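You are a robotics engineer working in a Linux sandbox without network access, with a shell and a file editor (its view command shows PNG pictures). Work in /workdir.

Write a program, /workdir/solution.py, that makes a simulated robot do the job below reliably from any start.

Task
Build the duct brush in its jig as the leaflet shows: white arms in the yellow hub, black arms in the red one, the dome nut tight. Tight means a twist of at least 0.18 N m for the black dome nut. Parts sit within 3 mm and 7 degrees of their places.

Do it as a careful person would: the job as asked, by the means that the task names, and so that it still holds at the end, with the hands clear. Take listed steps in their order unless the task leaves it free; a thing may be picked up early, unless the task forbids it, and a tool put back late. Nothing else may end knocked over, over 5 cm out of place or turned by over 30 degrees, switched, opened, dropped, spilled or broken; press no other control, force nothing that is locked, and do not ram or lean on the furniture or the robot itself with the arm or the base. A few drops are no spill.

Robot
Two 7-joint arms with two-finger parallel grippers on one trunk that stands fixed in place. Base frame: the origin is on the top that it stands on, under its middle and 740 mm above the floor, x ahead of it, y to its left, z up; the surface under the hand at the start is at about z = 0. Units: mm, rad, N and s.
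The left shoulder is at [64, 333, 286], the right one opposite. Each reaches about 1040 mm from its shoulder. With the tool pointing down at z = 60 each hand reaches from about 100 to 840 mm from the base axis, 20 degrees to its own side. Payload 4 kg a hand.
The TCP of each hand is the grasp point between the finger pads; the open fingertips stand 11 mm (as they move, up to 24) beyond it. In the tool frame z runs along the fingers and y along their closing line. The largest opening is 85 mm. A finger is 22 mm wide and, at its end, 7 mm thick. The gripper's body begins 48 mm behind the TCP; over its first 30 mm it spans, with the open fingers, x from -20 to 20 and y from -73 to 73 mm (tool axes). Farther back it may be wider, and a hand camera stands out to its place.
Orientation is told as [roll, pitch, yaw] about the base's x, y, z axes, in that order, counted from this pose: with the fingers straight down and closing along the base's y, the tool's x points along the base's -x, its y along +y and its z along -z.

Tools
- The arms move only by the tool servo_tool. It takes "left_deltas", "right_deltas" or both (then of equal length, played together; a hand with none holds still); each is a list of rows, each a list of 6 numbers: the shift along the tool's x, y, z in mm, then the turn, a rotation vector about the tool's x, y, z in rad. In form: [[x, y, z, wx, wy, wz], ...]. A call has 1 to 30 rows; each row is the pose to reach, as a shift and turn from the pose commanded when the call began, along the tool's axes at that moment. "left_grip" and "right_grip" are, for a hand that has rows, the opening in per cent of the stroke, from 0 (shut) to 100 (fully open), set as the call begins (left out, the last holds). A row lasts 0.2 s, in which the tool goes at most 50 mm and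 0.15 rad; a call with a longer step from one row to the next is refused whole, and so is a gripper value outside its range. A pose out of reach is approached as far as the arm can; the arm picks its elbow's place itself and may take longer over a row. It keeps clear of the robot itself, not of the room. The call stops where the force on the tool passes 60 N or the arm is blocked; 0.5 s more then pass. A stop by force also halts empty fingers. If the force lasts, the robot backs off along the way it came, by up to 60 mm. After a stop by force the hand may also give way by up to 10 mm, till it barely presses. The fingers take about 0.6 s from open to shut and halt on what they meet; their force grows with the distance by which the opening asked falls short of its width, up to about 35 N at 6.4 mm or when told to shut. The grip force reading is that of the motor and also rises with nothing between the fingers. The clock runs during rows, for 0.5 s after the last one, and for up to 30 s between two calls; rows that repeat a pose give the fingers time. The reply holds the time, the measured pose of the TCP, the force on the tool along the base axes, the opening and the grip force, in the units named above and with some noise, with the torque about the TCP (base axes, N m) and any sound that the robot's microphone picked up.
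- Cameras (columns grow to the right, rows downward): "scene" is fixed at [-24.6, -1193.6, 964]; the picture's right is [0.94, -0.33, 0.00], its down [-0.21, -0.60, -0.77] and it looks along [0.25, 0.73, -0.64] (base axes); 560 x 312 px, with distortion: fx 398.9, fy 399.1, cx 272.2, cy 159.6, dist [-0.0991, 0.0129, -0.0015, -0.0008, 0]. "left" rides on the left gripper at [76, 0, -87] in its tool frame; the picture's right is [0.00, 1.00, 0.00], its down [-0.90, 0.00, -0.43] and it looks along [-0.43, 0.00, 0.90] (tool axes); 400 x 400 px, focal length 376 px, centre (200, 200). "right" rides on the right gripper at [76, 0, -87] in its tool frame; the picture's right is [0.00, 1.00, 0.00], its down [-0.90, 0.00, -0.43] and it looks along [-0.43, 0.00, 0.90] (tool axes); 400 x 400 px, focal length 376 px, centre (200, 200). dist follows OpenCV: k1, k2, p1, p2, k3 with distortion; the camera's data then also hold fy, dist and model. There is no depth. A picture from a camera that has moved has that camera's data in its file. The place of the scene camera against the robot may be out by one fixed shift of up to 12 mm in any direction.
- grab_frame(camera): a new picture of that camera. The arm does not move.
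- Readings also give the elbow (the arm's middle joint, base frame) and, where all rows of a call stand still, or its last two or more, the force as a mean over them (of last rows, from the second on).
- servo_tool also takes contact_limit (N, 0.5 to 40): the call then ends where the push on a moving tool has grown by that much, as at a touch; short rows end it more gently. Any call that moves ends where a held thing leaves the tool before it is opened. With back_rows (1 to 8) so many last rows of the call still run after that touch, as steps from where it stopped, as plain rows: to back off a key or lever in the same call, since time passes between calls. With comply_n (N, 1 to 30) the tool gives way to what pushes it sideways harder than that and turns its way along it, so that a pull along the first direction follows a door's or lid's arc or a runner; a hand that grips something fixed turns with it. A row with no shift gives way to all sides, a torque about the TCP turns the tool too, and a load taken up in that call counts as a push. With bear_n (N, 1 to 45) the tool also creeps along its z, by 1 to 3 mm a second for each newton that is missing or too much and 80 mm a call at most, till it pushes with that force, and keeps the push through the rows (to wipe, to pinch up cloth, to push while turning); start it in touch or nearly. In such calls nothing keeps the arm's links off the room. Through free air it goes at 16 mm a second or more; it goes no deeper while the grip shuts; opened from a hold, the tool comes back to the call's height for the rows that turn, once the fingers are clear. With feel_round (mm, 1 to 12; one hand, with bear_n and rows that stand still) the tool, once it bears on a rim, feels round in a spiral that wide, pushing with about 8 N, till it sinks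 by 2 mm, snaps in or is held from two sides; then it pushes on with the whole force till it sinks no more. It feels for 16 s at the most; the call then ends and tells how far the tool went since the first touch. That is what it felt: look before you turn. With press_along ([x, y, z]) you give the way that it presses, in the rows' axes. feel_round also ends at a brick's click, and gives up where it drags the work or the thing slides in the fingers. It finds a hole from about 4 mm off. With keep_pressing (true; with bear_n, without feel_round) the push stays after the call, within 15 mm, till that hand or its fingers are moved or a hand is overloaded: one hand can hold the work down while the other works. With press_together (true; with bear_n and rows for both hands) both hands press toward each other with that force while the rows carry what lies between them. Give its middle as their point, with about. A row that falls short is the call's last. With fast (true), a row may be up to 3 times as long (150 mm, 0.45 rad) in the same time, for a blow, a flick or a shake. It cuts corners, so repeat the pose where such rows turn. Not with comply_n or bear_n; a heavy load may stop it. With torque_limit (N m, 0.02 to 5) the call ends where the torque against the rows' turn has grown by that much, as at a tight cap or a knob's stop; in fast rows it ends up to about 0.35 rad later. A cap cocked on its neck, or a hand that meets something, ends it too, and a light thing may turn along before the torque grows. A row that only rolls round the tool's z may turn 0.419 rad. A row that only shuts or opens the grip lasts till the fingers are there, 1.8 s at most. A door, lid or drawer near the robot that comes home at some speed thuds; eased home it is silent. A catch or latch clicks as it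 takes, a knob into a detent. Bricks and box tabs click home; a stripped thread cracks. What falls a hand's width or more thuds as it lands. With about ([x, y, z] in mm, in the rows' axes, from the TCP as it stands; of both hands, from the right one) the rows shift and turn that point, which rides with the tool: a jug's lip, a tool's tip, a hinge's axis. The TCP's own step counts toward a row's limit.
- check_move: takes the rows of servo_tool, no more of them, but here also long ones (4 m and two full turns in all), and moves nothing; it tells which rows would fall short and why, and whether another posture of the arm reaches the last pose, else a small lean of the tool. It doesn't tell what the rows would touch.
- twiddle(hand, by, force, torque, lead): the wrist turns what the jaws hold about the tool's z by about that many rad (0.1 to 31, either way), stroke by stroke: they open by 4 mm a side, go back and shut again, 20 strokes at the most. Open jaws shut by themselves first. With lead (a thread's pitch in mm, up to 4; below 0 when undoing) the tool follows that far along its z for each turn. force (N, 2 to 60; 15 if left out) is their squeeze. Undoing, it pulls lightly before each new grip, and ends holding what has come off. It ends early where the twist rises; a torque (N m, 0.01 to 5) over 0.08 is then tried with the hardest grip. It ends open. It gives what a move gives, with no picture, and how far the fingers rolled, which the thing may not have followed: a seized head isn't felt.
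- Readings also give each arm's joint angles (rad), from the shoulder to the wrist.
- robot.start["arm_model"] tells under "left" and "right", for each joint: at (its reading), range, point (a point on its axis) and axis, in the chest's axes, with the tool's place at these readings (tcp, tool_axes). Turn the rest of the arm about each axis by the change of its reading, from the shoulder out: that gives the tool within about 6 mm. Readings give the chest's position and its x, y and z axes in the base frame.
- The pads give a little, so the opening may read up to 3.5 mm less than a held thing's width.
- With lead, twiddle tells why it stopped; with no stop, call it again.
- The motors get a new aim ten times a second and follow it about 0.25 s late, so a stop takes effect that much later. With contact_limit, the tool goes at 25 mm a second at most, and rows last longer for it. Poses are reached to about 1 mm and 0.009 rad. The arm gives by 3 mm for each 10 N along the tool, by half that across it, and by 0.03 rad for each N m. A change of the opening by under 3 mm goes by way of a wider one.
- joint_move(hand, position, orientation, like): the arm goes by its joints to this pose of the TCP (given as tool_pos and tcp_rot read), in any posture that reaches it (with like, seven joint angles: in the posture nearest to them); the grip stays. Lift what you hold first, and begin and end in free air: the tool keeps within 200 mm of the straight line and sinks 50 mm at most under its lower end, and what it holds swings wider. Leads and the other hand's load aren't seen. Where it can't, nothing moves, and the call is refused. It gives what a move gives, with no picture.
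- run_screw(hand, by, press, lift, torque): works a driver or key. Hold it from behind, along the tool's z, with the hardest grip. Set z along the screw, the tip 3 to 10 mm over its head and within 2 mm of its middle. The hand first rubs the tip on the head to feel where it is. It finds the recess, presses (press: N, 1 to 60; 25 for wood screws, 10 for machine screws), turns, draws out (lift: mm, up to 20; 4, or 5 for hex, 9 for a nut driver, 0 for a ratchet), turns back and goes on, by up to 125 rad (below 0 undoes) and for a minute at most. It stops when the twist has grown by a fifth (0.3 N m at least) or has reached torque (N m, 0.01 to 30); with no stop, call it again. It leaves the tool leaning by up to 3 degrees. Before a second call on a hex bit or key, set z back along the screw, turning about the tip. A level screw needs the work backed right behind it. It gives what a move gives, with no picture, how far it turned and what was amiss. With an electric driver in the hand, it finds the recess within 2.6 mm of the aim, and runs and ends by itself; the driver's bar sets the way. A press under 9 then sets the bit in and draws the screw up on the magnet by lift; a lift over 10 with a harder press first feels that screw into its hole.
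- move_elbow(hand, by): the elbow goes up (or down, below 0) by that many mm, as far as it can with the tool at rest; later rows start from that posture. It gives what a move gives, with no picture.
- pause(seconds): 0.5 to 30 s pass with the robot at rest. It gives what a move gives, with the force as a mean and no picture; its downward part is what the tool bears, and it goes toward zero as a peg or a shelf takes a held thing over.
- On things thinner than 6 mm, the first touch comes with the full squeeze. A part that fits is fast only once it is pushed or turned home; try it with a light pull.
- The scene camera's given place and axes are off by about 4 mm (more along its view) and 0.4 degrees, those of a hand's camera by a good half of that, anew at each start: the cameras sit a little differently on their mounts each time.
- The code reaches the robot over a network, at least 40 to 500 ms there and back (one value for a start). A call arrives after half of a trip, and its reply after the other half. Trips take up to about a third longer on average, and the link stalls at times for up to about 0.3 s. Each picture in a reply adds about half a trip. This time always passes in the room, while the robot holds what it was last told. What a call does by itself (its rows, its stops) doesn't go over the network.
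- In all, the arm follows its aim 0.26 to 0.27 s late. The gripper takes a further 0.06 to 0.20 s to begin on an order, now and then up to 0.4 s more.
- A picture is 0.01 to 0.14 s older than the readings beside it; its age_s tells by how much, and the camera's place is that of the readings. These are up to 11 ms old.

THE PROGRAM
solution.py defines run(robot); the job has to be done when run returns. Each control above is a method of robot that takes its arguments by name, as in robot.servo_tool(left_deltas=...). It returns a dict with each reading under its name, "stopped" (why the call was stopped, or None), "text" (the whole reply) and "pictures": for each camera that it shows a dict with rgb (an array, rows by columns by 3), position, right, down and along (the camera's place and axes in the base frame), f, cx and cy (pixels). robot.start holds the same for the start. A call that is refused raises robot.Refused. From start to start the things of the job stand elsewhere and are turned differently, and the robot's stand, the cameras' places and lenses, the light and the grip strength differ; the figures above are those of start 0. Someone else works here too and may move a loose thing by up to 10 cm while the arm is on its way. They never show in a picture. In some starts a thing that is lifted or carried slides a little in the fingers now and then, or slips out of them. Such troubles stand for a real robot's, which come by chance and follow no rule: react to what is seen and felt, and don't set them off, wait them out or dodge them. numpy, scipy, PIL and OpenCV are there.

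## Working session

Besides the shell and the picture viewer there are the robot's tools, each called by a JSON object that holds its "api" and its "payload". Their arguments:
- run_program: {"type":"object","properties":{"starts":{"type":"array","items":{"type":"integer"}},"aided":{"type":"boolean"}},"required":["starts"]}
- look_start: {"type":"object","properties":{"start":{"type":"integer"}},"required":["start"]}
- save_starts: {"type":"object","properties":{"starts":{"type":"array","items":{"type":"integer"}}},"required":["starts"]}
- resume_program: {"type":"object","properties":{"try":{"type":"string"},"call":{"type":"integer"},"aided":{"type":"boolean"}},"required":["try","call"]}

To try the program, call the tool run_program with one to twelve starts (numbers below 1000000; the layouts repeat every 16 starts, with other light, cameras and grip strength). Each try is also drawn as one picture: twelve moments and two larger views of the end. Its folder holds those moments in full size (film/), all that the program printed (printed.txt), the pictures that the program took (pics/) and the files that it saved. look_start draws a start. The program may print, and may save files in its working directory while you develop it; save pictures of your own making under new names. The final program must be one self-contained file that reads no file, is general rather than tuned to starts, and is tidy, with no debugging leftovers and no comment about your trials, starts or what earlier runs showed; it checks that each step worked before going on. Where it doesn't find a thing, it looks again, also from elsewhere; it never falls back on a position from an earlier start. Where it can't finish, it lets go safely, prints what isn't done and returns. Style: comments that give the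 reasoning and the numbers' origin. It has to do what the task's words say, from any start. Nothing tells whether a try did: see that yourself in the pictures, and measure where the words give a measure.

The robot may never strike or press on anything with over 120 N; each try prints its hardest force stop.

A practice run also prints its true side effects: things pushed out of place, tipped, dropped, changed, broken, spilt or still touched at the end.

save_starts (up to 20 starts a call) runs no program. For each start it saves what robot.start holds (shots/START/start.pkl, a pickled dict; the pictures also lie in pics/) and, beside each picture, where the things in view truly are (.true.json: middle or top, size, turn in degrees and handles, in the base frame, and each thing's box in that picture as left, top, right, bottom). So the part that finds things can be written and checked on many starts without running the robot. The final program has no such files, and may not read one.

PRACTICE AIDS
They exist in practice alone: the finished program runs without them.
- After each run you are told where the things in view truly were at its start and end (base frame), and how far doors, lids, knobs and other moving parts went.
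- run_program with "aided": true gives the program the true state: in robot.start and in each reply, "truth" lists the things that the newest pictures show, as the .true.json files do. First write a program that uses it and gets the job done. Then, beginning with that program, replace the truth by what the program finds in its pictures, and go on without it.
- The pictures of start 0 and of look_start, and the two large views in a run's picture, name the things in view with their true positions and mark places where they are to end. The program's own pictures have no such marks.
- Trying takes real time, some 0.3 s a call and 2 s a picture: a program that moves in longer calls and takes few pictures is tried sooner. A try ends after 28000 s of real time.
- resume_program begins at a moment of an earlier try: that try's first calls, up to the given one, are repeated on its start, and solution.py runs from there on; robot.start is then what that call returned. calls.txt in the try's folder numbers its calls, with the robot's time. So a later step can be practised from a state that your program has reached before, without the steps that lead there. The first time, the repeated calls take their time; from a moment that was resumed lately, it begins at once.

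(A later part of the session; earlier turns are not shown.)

```bash
cd /workdir && ls && cat build.sh dev.sh && wc -l src/*.py && cat src/tail.py
```

```text
__pycache__
build.sh
core.py
data
dev.sh
dv.py
ed.py
hook.py
hook_drop.py
lg.sh
lib0.py
meas.py
mont.py
ortho.py
pics
rp.py
runs
shots
solution.py
src
start0
v
xp.py
cd /workdir; cat src/p[0-9].py > core.py
cd /workdir; sh build.sh; cat core.py src/tail.py > solution.py; python -m py_compile solution.py
   257 src/p1.py
   310 src/p2.py
   403 src/p3.py
   154 src/p4.py
   348 src/p5.py
   242 src/p6.py
   357 src/p7.py
   119 src/tail.py
  2190 total


# ================= development only
import pickle as _pk, sys as _sys, os as _os, time as _time, traceback as _tb
np.set_printoptions(precision=1, suppress=True, linewidth=220)
_S = dict(n=0, t=0., truth={}, shots=[], b=None, wall=999, F=0)
_log = open('log.txt', 'w', buffering=1)
def L(*a): print(f"[{_S['n']} {_S['t']:.0f}]", *a, file=_log)
def _who(k=2):
    f = _sys._getframe(k); out = []
    while f and len(out) < 3:
        n = f.f_code.co_name
        if n not in ('servo', 'move', 'go', 'call', '_call', 'w', 'shot', 'snap', 'steer', 'gets_to', 'persist', '<listcomp>') and not n.startswith('_'): out.append(n)
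        f = f.f_back
    return '<'.join(out)
def _desc(p): return f"{p.kind} {p.middle} yaw {np.degrees(heading(p.pose)):.1f} lean {np.degrees(lean(p.pose)):.1f} sup {p.support:.2f}"
def _kind(n):
    k = [k for k in ('jig', 'arbor', 'yellow', 'red', 'white', 'nut', 'disc', 'black') if k in n.replace('cover', '')]
    return k[0] if k else None
def _truth(p):
    c = [t for t in _S['truth'].values() if _kind(t['name']) == p.kind and 'centre' in t]
    if not c: return ''
    t = next((t for t in c if norm(np.array(t['centre']) - p.middle) < 25), c[0])
    return f" | TRUE yaw {t.get('yaw')} tilt {t.get('tilt')} d {p.middle - t['centre']}"
_call0 = Link.call
def _call(self, tool, **k):
    try: r = _call0(self, tool, **k)
    except Trouble as e:
        _S['n'] += 1; L('   REFUSED', tool, e, _who()); raise
    _S['n'] += 1; _S['t'] = r['time']
    if tool == 'grab_frame' and r.get('truth'): _S['truth'] = dict(enumerate((r['truth'] + list(_S['truth'].values()))[:48]))
    h = k.get('hand') or k.get('camera') or ('left' if 'left_deltas' in k else 'right')
    b = _S['b']
    _S['el'] = max(_S.get('el', 0), r['left_elbow'][1]); _S['er'] = min(_S.get('er', 0), r['right_elbow'][1])
    if b and b.bench.table is not None: _S['wall'] = min(b.bench.walls[2] - _S['el'], _S['er'] - b.bench.walls[1])
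    if tool == 'check_move':
        if 'would meet' in r['text']: L('   check', h, r['text'][:200], _who())
        return r
    if tool == 'grab_frame':
        hand = [x for x in b.hands if x.name == h][0]
        p = r['pictures'][h]
        _S['shots'].append((_S['n'], h, {a: v for a, v in p.items() if a != 'rgb'}, hand.pose, hand.width, _who()))
        L('   shot', len(_S['shots']), h, np.array(r[h + '_tool_pos']), 'age', p.get('age_s'), _who()); return r
    o = {a: (round(v, 1) if isinstance(v, float) else v) for a, v in k.items() if 'deltas' not in a and a not in ('position', 'orientation', 'like', 'hand', 'press_along')}
    snd = [l for l in r['text'].split('\n') if 'sound' in l.lower() or 'thud' in l or 'click' in l]
    L('   ' + tool[:5], h[0], len(k.get(h + '_deltas', [])), np.array(r[h + '_tool_pos']), 'F', np.array(r[h + '_ft_force']), 'w', r[h + '_gripper_width'],
      'J3 %.2f el %.0f' % (r[h + '_joint angles'][2], r[h + '_elbow'][1]), o or '', 'STOP ' + r['stopped'] if r['stopped'] else '', snd or '', _who())
    return r
Link.call = _call
def _wrap(owner, name, after, before=None):
    f = owner[name] if isinstance(owner, dict) else getattr(owner, name)
    static = not isinstance(owner, dict) and any(isinstance(c.__dict__.get(name), staticmethod) for c in owner.__mro__)
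    def w(*a, **k):
        if before: before(*a, **k)
        r = f(*a, **k)
        if after: after(r, *a, **k)
        return r
    if isinstance(owner, dict): owner[name] = w
    else: setattr(owner, name, staticmethod(w) if static else w)
def _fit_after(r, part, views, *a, **k):
    who = _who(2)
    if not who.startswith(('measure', 'levelled', 'spot_astray')): L('  fit', who, _desc(r), 'moved', r.middle - part.middle, _truth(r))
_wrap(globals(), 'fit', _fit_after)
_wrap(globals(), 'measure', lambda r, g, *a, **k: 'spot_astray' in _who(2) or L('  measure', _desc(r), 'moved', r.middle - g.middle, _truth(r)))
_wrap(Bench, 'search', lambda r, s, v, wanted, *a: L('  search', wanted if len(wanted) == 1 else 'all', [f'{p.kind}{p.middle[:2].round()}{p.score:.2f}' for p in r]))
_wrap(Watcher, 'calibrate', lambda r, s, h: L('  mount', h.name, h.mount[:3, 3], np.degrees(rotvec(h.mount)) * 10, 'cast', h.cast * 100))
_wrap(Bench, 'learn', lambda r, s, v: L('  walls', np.array(s.walls)))
_wrap(Handler, 'close_on', None, lambda h, T, p, g: L(' close_on', h.name, p.kind, 'cost', round(g.cost, 1), 'slack %.2f' % h.slack(T), 'tilt %.0f' % np.degrees(np.arccos(-T[2, 2]))))
_wrap(Handler, 'set_aside', None, lambda s, p: L('SET ASIDE', _desc(p)))
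_wrap(Handler, 'hand_over', None, lambda s, *a: L('HAND OVER'))
_wrap(Builder, 'seat', lambda r, s, h, T: L(' seated', h.pose[:3, 3] - T[:3, 3], 'turn %.1f' % np.degrees(rotvec(h.pose @ inv(T))[2])))
def _snap(s, step, *a):
    L('STEP', step.__name__, s.to_do[:1], 'cpu %.0f' % _time.process_time())
    if s.bench.table is not None:
        hs = [{k: v for k, v in h.__dict__.items() if k in ('aim', 'parked', 'cast', 'mount')} for h in s.hands]
        d = {k: v for k, v in s.__dict__.items() if k not in ('link', 'hands', 'bench', 'loose', 'built')}
        bench = {k: v for k, v in s.bench.__dict__.items() if k not in ('grid',)}
        _S.setdefault('states', {})[_S['n']] = (hs, d, [(p.kind, p.pose) for p in s.loose], [(p.kind, p.pose) for p in s.built])
        _S['bench'] = bench; _save()
def _save():
    _pk.dump(dict(shots=_S['shots'], states=_S.get('states'), bench=_S.get('bench'), start={k: v for k, v in _S['start'].items() if k != 'pictures'}), open('state.pkl', 'wb'))
_wrap(Builder, 'persist', None, _snap)
_T0 = Trouble.__init__
def _tinit(self, *a):
    _T0(self, *a); L('TROUBLE', a[0], _who(2))
Trouble.__init__ = _tinit
_wrap(Workplace, '__init__', lambda r, s, robot: _S.update(b=s))
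_run0 = run
def _resume(robot, folder, n):
    st = _pk.load(open(f'/workdir/{folder}/state.pkl', 'rb'))
    robot.start.update({k: v for k, v in st['start'].items() if k not in robot.start})
    hs, d, loose, built = st['states'][n]
    _S['n'] = n
    def prepare(s):
        s.__dict__.update(d); s.bench.__dict__.update(st['bench'])
        for h, x in zip(s.hands, hs): h.__dict__.update(x)
        s.loose, s.built = [Part(*p) for p in loose], [Part(*p) for p in built]
    Builder.prepare = prepare
def run(robot):
    if robot.start['time'] > 0:
        folder, n = open('/workdir/resume.txt').read().split(); _resume(robot, folder, int(n))
    _S['start'] = robot.start
    if _os.path.exists('/workdir/hook.py'): exec(open('/workdir/hook.py').read(), globals())
    try: _run0(robot)
    except Exception:
        L(_tb.format_exc()); print(_tb.format_exc()[-1500:])
    finally:
        _save(); print('time %.0f calls %d shots %d cpu %.0f elbow-wall %.0f' % (_S['t'], _S['n'], len(_S['shots']), _time.process_time(), _S['wall']))
def _near(p):
    c = [t for t in _S['truth'].values() if _kind(t['name']) == p.kind and 'centre' in t]
    if not c: return ''
    t = min(c[:16], key=lambda t: norm(np.array(t['centre']) - p.middle))
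    return f" | NEAR {t['centre']} yaw {t.get('yaw')} tilt {t.get('tilt')}"
def _astray_after(r, kind, views, around, known, bench):
    L('  ASTRAY', kind, len(views), 'views', around, _desc(r) + _near(r) if r else None)
    _S.setdefault('hunts', []).append((_S['n'], kind, list(range(len(_S['shots']) - len(views) + 1, len(_S['shots']) + 1)), around, [(p.kind, p.pose) for p in known], r and r.pose, list(_S['truth'].values())))
    _pk.dump(_S['hunts'], open('hunts.pkl', 'wb'))
_wrap(globals(), 'spot_astray', _astray_after)
_wrap(Builder, 'unbuild', None, lambda s, p: 'review' in _who(2) or L('UNBUILD', _desc(p)))
```

```bash
cd /workdir && cat src/p1.py src/p2.py
```

```text
"""Builds the duct brush in its jig.

Units are mm, rad and N; a pose is a 4 x 4 matrix in the robot's base frame.
"""
from contextlib import suppress
from functools import cache
from itertools import product

import cv2
import numpy as np
from scipy import ndimage
from scipy.spatial import cKDTree
from scipy.spatial.transform import Rotation

PI = np.pi
UP = np.array([0., 0., 1.])


class Trouble(Exception):
    """A step did not work; the text says what was seen or felt."""


# ---------------------------------------------------------------- poses

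def shift(x=0., y=0., z=0.):
    T = np.eye(4)
    T[:3, 3] = x, y, z
    return T


def turn(x=0., y=0., z=0.):
    """The pose that only turns, by this rotation vector."""
    T = np.eye(4)
    T[:3, :3] = cv2.Rodrigues(np.array([x, y, z], float))[0]
    return T


def inv(T):
    U = np.eye(4)
    U[:3, :3] = T[:3, :3].T
    U[:3, 3] = -T[:3, 3] @ T[:3, :3]
    return U


def apply(T, points):
    return np.asarray(points) @ T[:3, :3].T + T[:3, 3]


def rotvec(T):
    return Rotation.from_matrix(T[:3, :3]).as_rotvec()


def norm(v):
    return np.linalg.norm(v, axis=-1)


def wrap(angle, period=2 * PI):
    return (angle + period / 2) % period - period / 2


def gap(A, B):
    """The distance and the angle between two poses."""
    return norm(A[:3, 3] - B[:3, 3]), norm(rotvec(inv(A) @ B))


def between(A, B, s):
    D = inv(A) @ B
    return A @ shift(*D[:3, 3] * s) @ turn(*rotvec(D) * s)


def heading(T):
    return np.arctan2(T[1, 0], T[0, 0])


def lean(T):
    """The angle between a pose's z and the upright."""
    return np.arccos(np.clip(T[2, 2], -1, 1))


# Fingers straight down; the tool's x, and with it the camera, points along -x.
DOWN = np.diag([-1., 1., -1., 1.])


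# ---------------------------------------------------------------- arms

class Hand:
    """One arm with its gripper and camera.

    Its moves are planned for the posture with the elbow straight up (third joint
    at zero), in which the joint angles follow from the pose in closed form.
    """

    def __init__(self, link, name):
        self.link, self.name = link, name
        self.side = 1 if name == 'left' else -1
        start = link.robot.start
        model = start['arm_model'][name]
        points = np.array(model['point'])
        self.shoulder = points[1] @ np.array(start['chest axes']) + start['chest position']
        self.upper = norm(points[3] - points[1])
        self.fore = norm(points[5] - points[3])
        self.reach = norm(np.array(model['tcp']) - points[5])
        self.range = np.array(model['range'])
        roll, bend = self.side * UP, [0, 1, 0]
        self.axes = np.array([-roll, bend, roll, bend, roll, bend, roll])
        self.aim = self.pose      # rows count from the pose last commanded, not from the one read
        self.parked = False
        self.trail = []           # the routes it has taken since it last parked, gripped or let go
        self.cast = self.mount = None                 # its camera's colour cast and error on its mount
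        self.part = self.grasp = self.hold = None     # what it holds, how, and that part's pose in the tool's frame

    def read(self, what):
        return self.link.last[f'{self.name}_{what}']

    @property
    def pose(self):
        T = shift(*self.read('tool_pos'))
        T[:3, :3] = Rotation.from_euler('xyz', self.read('tcp_rot')).as_matrix()
        return T @ DOWN

    @property
    def width(self):
        return self.read('gripper_width')

    @property
    def askew(self):
        """Whether the elbow has wandered far from straight up."""
        return abs(self.read('joint angles')[2]) > 0.4

    def joints(self, T):
        """The joint angles for a pose, or None where the wrist is out of reach."""
        d = T[:3, 3] - self.reach * T[:3, 2] - self.shoulder
        a, b, c = self.upper, self.fore, norm(d)
        if not a - b < c < a + b:
            return None
        azimuth = np.arctan2(d[1], d[0])
        bend = PI - np.arccos((a * a + b * b - c * c) / (2 * a * b))
        lift = np.arctan2(norm(d[:2]), d[2]) - np.arccos((a * a + c * c - b * b) / (2 * a * c))
        M = (turn(z=azimuth) @ turn(y=lift + bend))[:3, :3].T @ T[:3, :3] * [-1, -1, 1]
        return np.array([-self.side * azimuth, lift, 0, bend,
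                         self.side * np.arctan2(M[1, 2], M[0, 2]), np.arccos(np.clip(M[2, 2], -1, 1)),
                         self.side * np.arctan2(M[2, 1], -M[2, 0])])

    def frames(self, q):
        """The frame of each joint, and last the tool's; in turn the joints roll about their z and bend about their y."""
        frames = [shift(*self.shoulder)]
        for i, length in enumerate((0, self.upper, 0, self.fore, 0, 0, self.reach)):
            frames.append(frames[-1] @ turn(*self.axes[i] * q[i]) @ shift(z=length))
        return frames[:7] + [frames[7] @ turn(z=PI)]

    def chain(self, q):
        """The elbow, the wrist and the tool's pose at these joint angles."""
        frames = self.frames(q)
        return frames[2][:3, 3], frames[4][:3, 3], frames[7]

    def elbows(self, poses):
        """Where the elbow will be at each of these poses: servo_tool takes the least joint motion for each step."""
        q, found = np.array(self.read('joint angles')), []
        error = self.read('elbow') - self.chain(q)[0]
        for A, B in zip([self.aim, *poses], poses):
            for s in np.linspace(0, 1, int(gap(A, B)[0] / 25) + 3)[1:]:
                *frames, tool = self.frames(q)
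                axes = [frame[:3, :3] @ axis for frame, axis in zip(frames, self.axes)]
                slopes = np.array([[*np.cross(axis, tool[:3, 3] - frame[:3, 3]), *axis] for frame, axis in zip(frames, axes)])
                T = between(A, B, s)
                q = q + np.linalg.pinv(slopes.T) @ np.r_[T[:3, 3] - tool[:3, 3], rotvec(T @ inv(tool))]
            found.append(self.chain(q)[0] + error)
        return np.array(found)

    def slack(self, T):
        """How far (rad) a pose keeps from the joints' stops and from a stretched arm or wrist."""
        q = self.joints(T)
        if q is None:
            return -1.
        room = np.minimum(q - self.range[:, 0], self.range[:, 1] - q)
        room[[0, 4, 6]] -= 0.2      # these three take up the elbow's sideways wander
        room[3] *= 3                # the elbow's bend is not touched by it
        return min(room.min(), q[3] - 0.3, q[5] - 0.25)

    def path(self, A, B):
        """Poses from A to B along which every joint turns evenly, so that none meets its stop."""
        a, b = self.joints(A), self.joints(B)
        n = int(np.abs(b - a).max() / 0.12) + 1
        return [self.chain(a + (b - a) * (i + 1) / n)[2] for i in range(n)]

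    def rows(self, poses):
        steps = [inv(self.aim) @ T for T in poses]
        return {f'{self.name}_deltas': [[float(v) for v in (*D[:3, 3], *rotvec(D))] for D in steps]}

    def can_follow(self, poses):
        """Asks the robot whether the arm would get through these poses without meeting the robot itself."""
        some = [poses[round(i)] for i in np.linspace(0, len(poses) - 1, min(len(poses), 30))]
        return 'would meet' not in self.link.call('check_move', **self.rows(some))['text']

    def servo(self, poses, grip=None, **options):
        """One servo call with a row for each pose; grip is the opening in mm. Returns why it stopped."""
        options.update(self.rows(poses))
        if grip is not None:
            options[f'{self.name}_grip'] = float(np.clip(grip / 0.85, 0, 100))
        stopped = self.link.call('servo_tool', **options)['stopped']
        if stopped or 'bear_n' in options or 'comply_n' in options:
            self.aim = self.pose
            return stopped
        # Poses are reached to about 1 mm and 0.009 rad; a miss beyond that means that the aim was misjudged.
        far, angle = gap(self.pose, poses[-1])
        self.aim = between(self.pose, poses[-1], 0.7 / max(1, far, angle / 0.009))
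        return 'the arm fell short' if far > 12 or angle > 0.1 else None

    def move(self, *poses, grip=None, step=45., **options):
        """Goes through the poses in straight lines, step mm a row; returns why it stopped, or None."""
        todo = list(poses)
        while todo:
            at, rows = self.aim, []
            # A call ends before its turn nears half a circle, where rotation vectors jump.
            while todo and len(rows) < 30 and gap(self.aim, at)[1] < 2.6:
                far, angle = gap(at, todo[0])
                n = int(max(far / step, angle / 0.135)) + 1
                at = between(at, todo[0], 1 / n)
                rows.append(at)
                if n == 1:
                    todo.pop(0)
            stopped = self.servo(rows, grip, **options)
            if stopped:
                return stopped
        return None

    def go(self, *poses, **options):
        """A move through free air."""
        if stopped := self.move(*poses, **options):
            raise Trouble(f'the {self.name} hand was stopped: {stopped}')

    def grip(self, opening):
        self.servo([self.aim], opening)

    def swing(self, T):
        """Goes to a pose by the joints, which also sets the elbow straight up again."""
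        self.link.call('joint_move', hand=self.name, position=T[:3, 3].tolist(), like=self.joints(T).tolist(),
                       orientation=Rotation.from_matrix((T @ DOWN)[:3, :3]).as_euler('xyz').tolist())
        self.aim = T if gap(self.pose, T)[0] < 3 else self.pose

    def shot(self):
        return self.link.call('grab_frame', camera=self.name)['pictures'][self.name], self.pose, self.width


class Link:
    """The robot with its latest readings."""

    def __init__(self, robot):
        self.robot, self.last = robot, robot.start

    def call(self, tool, **arguments):
        try:
            reply = getattr(self.robot, tool)(**arguments)
        except self.robot.Refused as refusal:
            raise Trouble(f'{tool} was refused: {refusal}') from None
        self.last = {**self.last, **reply}
        return self.last


# ---------------------------------------------------------------- shapes
# All sizes were measured from close pictures. Every shape is a list of convex pieces, each
# given by its corners. A part's frame lies in the middle of its foot, with z up as it is built in.

def ring(radius, *heights, n=48):
    a = np.arange(n) * 2 * PI / n
    return np.vstack([np.c_[radius * np.cos(a), radius * np.sin(a), np.full(n, z)] for z in heights])


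def hexagon(*heights, across=12.):
    """The arbor's section, with one flat facing x."""
    return apply(turn(z=PI / 6), ring(across / np.sqrt(3), *heights, n=6))


def box(xs, ys, zs):
    return np.array([[x, y, z] for x in xs for y in ys for z in zs], float)


def fingertip(opening):
    """How far the fingertips stand beyond the TCP (felt on the table)."""
    return np.interp(opening, [0, 12, 30, 42, 60, 85], [24, 24.5, 23.7, 22.1, 18.5, 11])


def finger_pieces(opening):
    """Pad, finger, knuckle and linkage of both sides, in the tool's frame."""
    y, tip, part = opening / 2, fingertip(opening), opening / 85
    linkage = [[x, *yz] for x in (-14, 14) for yz in ((y + 15, tip - 42), (20, -85), (y + 31, tip - 46),
                                                      (62 + 8 * part, -60 - 24 * part))]
    pieces = [box((-11, 11), (y, y + 7), (tip - 37.5, tip)), box((-8, 8), (y + 7, y + 16), (tip - 42, tip - 11)),
              box((-19.5, 19.5), (y + 2, y + 19), (-55, tip - 37)), np.array(linkage)]
    return [piece * [1, side, 1] for piece in pieces for side in (1, -1)]


# Palm, wrist and hand camera.
BODY_PIECES = [box((-20, 20), (-38, 38), (-78, -48)), box((-40, 40), (-40, 40), (-310, -78)),
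               box((40, 100), (-48, 48), (-125, -78))]
CAMERA = np.array([76., 0., -87.])
GAZE = np.array([-0.432, 0., 0.902])

ARMS, HUBS = ('white', 'black'), ('yellow', 'red')
NAMES = dict(jig='jig', arbor='arbor', yellow='yellow hub', red='red hub', white='white arm',
             black='black arm', disc='cover disc', nut='dome nut')
BRUSH_RADIUS, BRUSH_TOP = 124., 110.
POCKET_RADIUS, POCKET_FLOOR = 36., 4.
# The red hub's pockets lie between the flats of its bore, the yellow hub's face them.
POCKETS = {kind: [turn(z=first + k * PI / 3) @ shift(POCKET_RADIUS, 0, POCKET_FLOOR) for k in range(6)]
           for kind, first in (('yellow', 0.), ('red', PI / 6))}
BLOCK = box((-8, 8), (-6, 6), (0, 24))
WIRE = shift(z=18) @ turn(y=PI / 2)     # its z runs along an arm's wire
BRISTLES = apply(WIRE, ring(11.5, 21, 86, n=16))
DOME = np.vstack([ring(15.4, 0, 14, n=24)] +
                 [ring(15.7 * np.cos(a), 17 + 16 * np.sin(a), n=24) for a in np.linspace(0, 1.2, 6)])
SOLIDS = dict(
    jig=[ring(65, 0, 15), np.vstack([ring(24, 15), ring(20, 42)])],
    arbor=[hexagon(0, 22), ring(16, 22, 27, n=24), hexagon(27, 83), ring(4, 83, 115, n=12)],
    disc=[ring(48.7, 0, 4.2), ring(13, 4, 17, n=24)], nut=[DOME],
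    **{kind: [ring(48.7, 0, 15.8), ring(13, 16, 28, n=24)] for kind in HUBS},
    **{kind: [BLOCK, BRISTLES, apply(WIRE, ring(1.5, 8, 21, n=4))] for kind in ARMS})


class Part:
    def __init__(self, kind, pose):
        self.kind, self.pose = kind, pose
        self.support = 0.       # the share of its outline that was found in the pictures
        self.tried = []         # the (hand, grasp) pairs already used on it
        self.astray = False     # it fell, or lies among other things, and its pose is only roughly known

    @property
    def middle(self):
        low, high = (f(np.vstack(SOLIDS[self.kind]), 0) for f in (np.min, np.max))
        return apply(self.pose, (low + high) / 2)

    @property
    def upright(self):
        return lean(self.pose) < 0.45

    def solids(self):
        return [apply(self.pose, piece) for piece in SOLIDS[self.kind]]

    def bulk(self):
        """Points on and in the part."""
        return np.vstack([piece * s + piece.mean(0) * (1 - s) for piece in self.solids() for s in (1, 0.6, 0.2)])

    def distance(self, other):
        """The gap between two parts, seen from above."""
        return cKDTree(self.bulk()[:, :2]).query(other.bulk()[:, :2])[0].min()


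# ---------------------------------------------------------------- pictures

def ramp(x, zero, one):
    return np.clip((x - zero) / (one - zero), 0, 1)


def blur(image, sigma):
    return cv2.GaussianBlur(image, (0, 0), sigma)


def chroma(rgb):
    """log(R / G) and log(B / G), which shade and exposure leave alone."""
    logs = np.log(blur(rgb.astype(np.float32), 0.9) + 4)
    return logs[..., 0] - logs[..., 1], logs[..., 2] - logs[..., 1]


def colour_cast(pictures):
    """A camera's colour cast, from the table's green, which lies at (-0.14, -0.11) without one."""
    both = np.concatenate([np.stack(chroma(p['rgb']), -1)[:250].reshape(-1, 2) for p in pictures])
    # The grey fingers in the lower corners say roughly where grey lies; the table is far larger.
    grey = np.median(np.concatenate([np.stack(chroma(p['rgb']), -1)[310:380, [8, 16, 384, 392]].reshape(-1, 2)
                                     for p in pictures]), 0)
    green = grey + [-0.14, -0.11]
    for radius in (0.09, 0.06, 0.05, 0.05):
        green = np.median(both[norm(both - green) < radius], 0)
    return green - [-0.14, -0.11]


class View:
    """A hand camera's picture, with maps (0 to 1) of what each pixel shows."""

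    def __init__(self, picture, tool, opening, cast, mount):
        self.told = shift(*picture['position'])
        self.told[:3, :3] = Rotation.from_matrix(np.c_[picture['right'], picture['down'], picture['along']]).as_matrix()
        self.tool, self.opening = tool, opening
        self.f, self.centre = picture['f'], np.array([picture['cx'], picture['cy']]) - 0.5
        rgb = picture['rgb'].astype(np.float32)
        self.shape = rgb.shape[:2]
        self.place(mount)

        u, v = (c - np.float32(k) for c, k in zip(chroma(rgb), cast))
        # The table (-0.14, -0.11), the boards (0.16, -0.29) and their blends lie on one line;
        # greyness is the distance from it, 1 at the colourless parts.
        greyness = (0.51 * u + 0.86 * v) / 0.166 + 1
        yellow, red = ramp(v, -0.5, -0.8), ramp(u + 0.5 * v, 0.25, 0.65)
        blue = ramp(v - 0.6 * u, 0.12, 0.3)
        grey = ramp(greyness, 0.2, 0.8) * (1 - red) * (1 - blue)
        ground = ramp(greyness, 0.65, 0.35) * (1 - yellow)
        # Table and boards are about as bright in green, so that channel scales the brightness.
        level = np.median(rgb[..., 1][self.free & (ground >= min(0.5, ground[self.free].max()))])
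        self.rgb = blur(rgb / level, 0.5)
        light = self.rgb[..., 1]
        wood = ground * ramp(u - 0.6 * v, 0.05, 0.2)
        self.maps = dict(yellow=yellow, red=red, blue=blue, grey=grey, ground=ground, light=light,
                         wood=wood, green=(ground - wood) * ramp(light, 0.45, 0.65), dark=ramp(light, 0.9, 0.1),
                         white=grey * ramp(light, 0.55, 0.95), black=ramp(light, 1.0, 0.6) * (0.15 + 0.85 * grey))
        self.maps['seam'] = ramp(np.abs(light - blur(light, 1.5)) / (blur(light, 1.5) + 0.02), 0.03, 0.2)
        for kind in ARMS:       # bristles stand in rows 3 mm apart
            self.maps[kind + ' fuzz'] = blur(self.maps[kind], 2.2)

    def place(self, mount):
        """Sets the camera's error on its mount (None while unknown) and masks the fingers."""
        self.pose = self.told if mount is None else self.told @ mount
        # A mount that is 5 mm off moves the fingers by 20 pixels.
        self.free = self.beside([apply(self.tool, piece) for piece in finger_pieces(self.opening)],
                                20 if mount is None else 2)

    def beside(self, pieces, margin):
        """The pixels that keep this many pixels from the pieces."""
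        hidden = np.zeros(self.shape, np.uint8)
        for piece in pieces:
            cv2.fillConvexPoly(hidden, cv2.convexHull(np.int32(self.project(piece))), 1)
        return cv2.dilate(hidden, np.ones((2 * margin + 1,) * 2, np.uint8)) == 0

    def project(self, points, pose=None):
        local = apply(inv(self.pose if pose is None else pose), points)
        return local[..., :2] / np.maximum(local[..., 2:], 5) * self.f + self.centre

    def sample(self, image, pixels):
        pixels = np.float32(pixels)
        return cv2.remap(image, pixels[..., 0], pixels[..., 1], cv2.INTER_LINEAR, borderMode=cv2.BORDER_REPLICATE)

    def shows(self, pixels, border=4):
        size = np.array(self.shape[::-1])
        cells = np.clip(np.round(pixels).astype(int), 0, size - 1)
        return ((pixels > border) & (pixels < size - 1 - border)).all(-1) & self.free[cells[..., 1], cells[..., 0]]


class Grid:
    """A map of the table; columns run along x and rows along y."""

    def __init__(self, low, high, cell):
        self.low, self.cell = np.array(low, float), cell
        self.size = tuple(int(n) for n in (np.array(high) - self.low) / cell + 1)
        self.xy = np.stack(np.meshgrid(*[self.low[i] + cell * np.arange(self.size[i]) for i in (0, 1)]), -1)

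    def blank(self):
        return np.zeros(self.size[::-1], np.float32)

    def cells(self, points):
        return (np.asarray(points)[..., :2] - self.low) / self.cell

    def at(self, image, points):
        cells = np.clip(np.round(self.cells(points)).astype(int), 0, np.array(self.size) - 1)
        return image[cells[..., 1], cells[..., 0]]

    def footprint(self, piece, grow=0.):
        mask = np.zeros(self.size[::-1], np.uint8)
        hull = cv2.convexHull(np.int32(self.cells(piece) * 8))
        cv2.fillConvexPoly(mask, hull, 1, shift=3)
        if grow:
            cv2.polylines(mask, [hull], True, 1, max(1, round(2 * grow / self.cell)), shift=3)
        return mask > 0

    def homography(self, view, z):
        """From the cells, lying on the level z, to the view's pixels."""
        world = np.array([[self.cell, 0, self.low[0]], [0, self.cell, self.low[1]], [0, 0, z], [0, 0, 1]])
        lens = np.array([[view.f, 0, view.centre[0]], [0, view.f, view.centre[1]], [0, 0, 1]])
        return lens @ (inv(view.pose) @ world)[:3]

    def lay(self, view, image, z):
        """The image as it would lie on the level z; zero where the view does not show that level."""
        return cv2.warpPerspective(np.float32(image), self.homography(view, z), self.size,
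                                   flags=cv2.INTER_LINEAR | cv2.WARP_INVERSE_MAP)

    def picture(self, view, mask, z):
        """The view's pixels that show a mask of the cells, lying on the level z."""
        return cv2.warpPerspective(np.uint8(mask), self.homography(view, z), view.shape[::-1]) > 0

    def mosaic(self, views, names, z, covers=()):
        """The mean of the views' maps on the level z; steep sight counts most, as it has least parallax."""
        sums, total = {name: self.blank() for name in names}, self.blank()
        for view in views:
            slant = norm(self.xy - view.pose[:2, 3]) / (view.pose[2, 3] - z)
            weight, shown = np.float32(1 / (1 + (slant / 0.4) ** 4)), view.free & view.beside(covers, 3)
            total += weight * self.lay(view, shown, z)
            for name in names:
                sums[name] += weight * self.lay(view, view.maps[name] * shown, z)
        return {name: image / (total + 1e-4) for name, image in sums.items()}, total > 0.01


# ---------------------------------------------------------------- finding parts

def patch(xs, ys):
    """Points that fill a rectangle and its mirror image across the x axis."""
    points = box(np.arange(xs[0], xs[1] + 0.1), np.arange(ys[0], ys[1] + 0.1), [0])
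    return np.vstack([points, points * [1, -1, 1]])


def annulus(inner, outer):
    points = patch((-outer, outer), (0, outer))
    return points[(norm(points) >= inner) & (norm(points) <= outer)]


# How each part looks from above: its pose on the table, the number of headings to try, and marks.
# A mark is a map, where it is high, where it is low, and how much the latter counts; the marks multiply.
LYING_ARBOR = shift(z=19.3) @ turn(y=PI / 2 + 0.136) @ turn(z=PI / 2)      # it rests on its flange and on its tip
LOOKS = dict(
    jig=[(shift(), 1, [('blue', annulus(10, 58), annulus(71, 77), 1.)])],
    disc=[(shift(), 1, [('grey', annulus(16, 43), annulus(54, 60), 1.)])],
    nut=[(shift(), 1, [('black', annulus(0, 12), annulus(22, 27), 1.)])],
    arbor=[(shift(), 1, [('white', annulus(9, 14), annulus(20, 25), 1.)]),
           (LYING_ARBOR, 90, [('white', patch((2, 112), (0, 2)), patch((34, 112), (11, 15)), 1.),
                              ('white', patch((22, 27), (0, 9)), patch((36, 46), (11, 15)), 0.5)])],
    **{kind: [(shift(), 1, [(kind, annulus(0, 44), annulus(54, 60), 1.)])] for kind in HUBS},
    **{kind: [(shift(), 72, [(kind, patch((24, 82), (3, 9)),
                              np.vstack([patch((24, 82), (16, 19)), patch((91, 97), (0, 10))]), 1.),
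                             ('white', patch((-5, 5), (0, 4)),
                              np.vstack([patch((11, 16), (5, 10)), patch((-16, -12), (0, 5))]), 1.)])]
       for kind in ARMS})
MOSAIC_MAPS = ('blue', 'grey', 'white', 'black', 'yellow', 'red', 'wood', 'green', 'ground')
MOSAIC_LEVEL = 22.      # about the height of what shows of most parts


def match(grid, maps, marks, headings):
    """For each cell the best score of a part's marks, and the heading that gives it."""
    best, best_heading = grid.blank(), grid.blank()
    for angle in np.arange(headings) * 2 * PI / headings:
        score = 1.
        for name, high, low, weight in marks:
            cells = np.round(apply(turn(z=angle), np.vstack([high, low]))[:, :2] / grid.cell).astype(int)
            corner = np.minimum(cells.min(0), 0)
            kernel = np.zeros((np.maximum(cells.max(0), 0) - corner + 1)[::-1], np.float32)
            np.add.at(kernel, tuple((cells - corner).T[::-1]),
                      np.r_[np.full(len(high), 1 / len(high)), np.full(len(low), -weight / len(low))])
            answer = cv2.filter2D(maps[name], -1, kernel, anchor=tuple(int(c) for c in -corner),
                                  borderType=cv2.BORDER_CONSTANT)
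            score = score * np.clip(answer, 0, 1) ** (1 / len(marks))
        best_heading[score > best] = angle
        best = np.maximum(best, score)
    return best, best_heading


def find(grid, maps, wanted, around=None, trust=1.):
    """The likeliest parts, up to so many of each kind, to about 4 mm; those near the point around are favoured."""
    trust = grid.blank() + trust
    favour = trust if around is None else trust * (1 - norm(grid.xy - around[:2]) / 600)
    answers = [(kind, rest, *match(grid, maps, marks, headings))
               for kind, count in wanted.items() if count for rest, headings, marks in LOOKS[kind]]
    on_board = blur(maps['wood'], 12 / grid.cell) > 0.5 * blur(maps['ground'], 12 / grid.cell)
    parts = []
    while answers:
        kind, rest, score, headings = max(answers, key=lambda a: (a[2] * favour).max())
        cell = np.unravel_index((score * favour).argmax(), score.shape)
        if score[cell] * trust[cell] < 0.45:        # true parts score 0.65 or more
            break
        part = Part(kind, shift(*grid.xy[cell], 9. * on_board[cell]) @ turn(z=headings[cell]) @ rest)
        part.score = score[cell]
        parts.append(part)
        if sum(p.kind == kind for p in parts) == wanted[kind]:
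            answers = [a for a in answers if a[0] != kind]
        # No other part can lie on this one, though bristles may reach over a plate.
        covered = np.any([grid.footprint(piece, 5) for piece in part.solids()], 0)
        for other, other_rest, other_score, other_headings in answers:
            other_score[covered] = 0
            if other_rest is LYING_ARBOR or other in ARMS:
                for reach in (30,) if kind in ('jig', 'disc', *HUBS) else (30, 55, 80):
                    other_score[grid.at(covered, grid.xy + reach * np.stack(
                        [np.cos(other_headings), np.sin(other_headings)], -1))] = 0
    return parts
```

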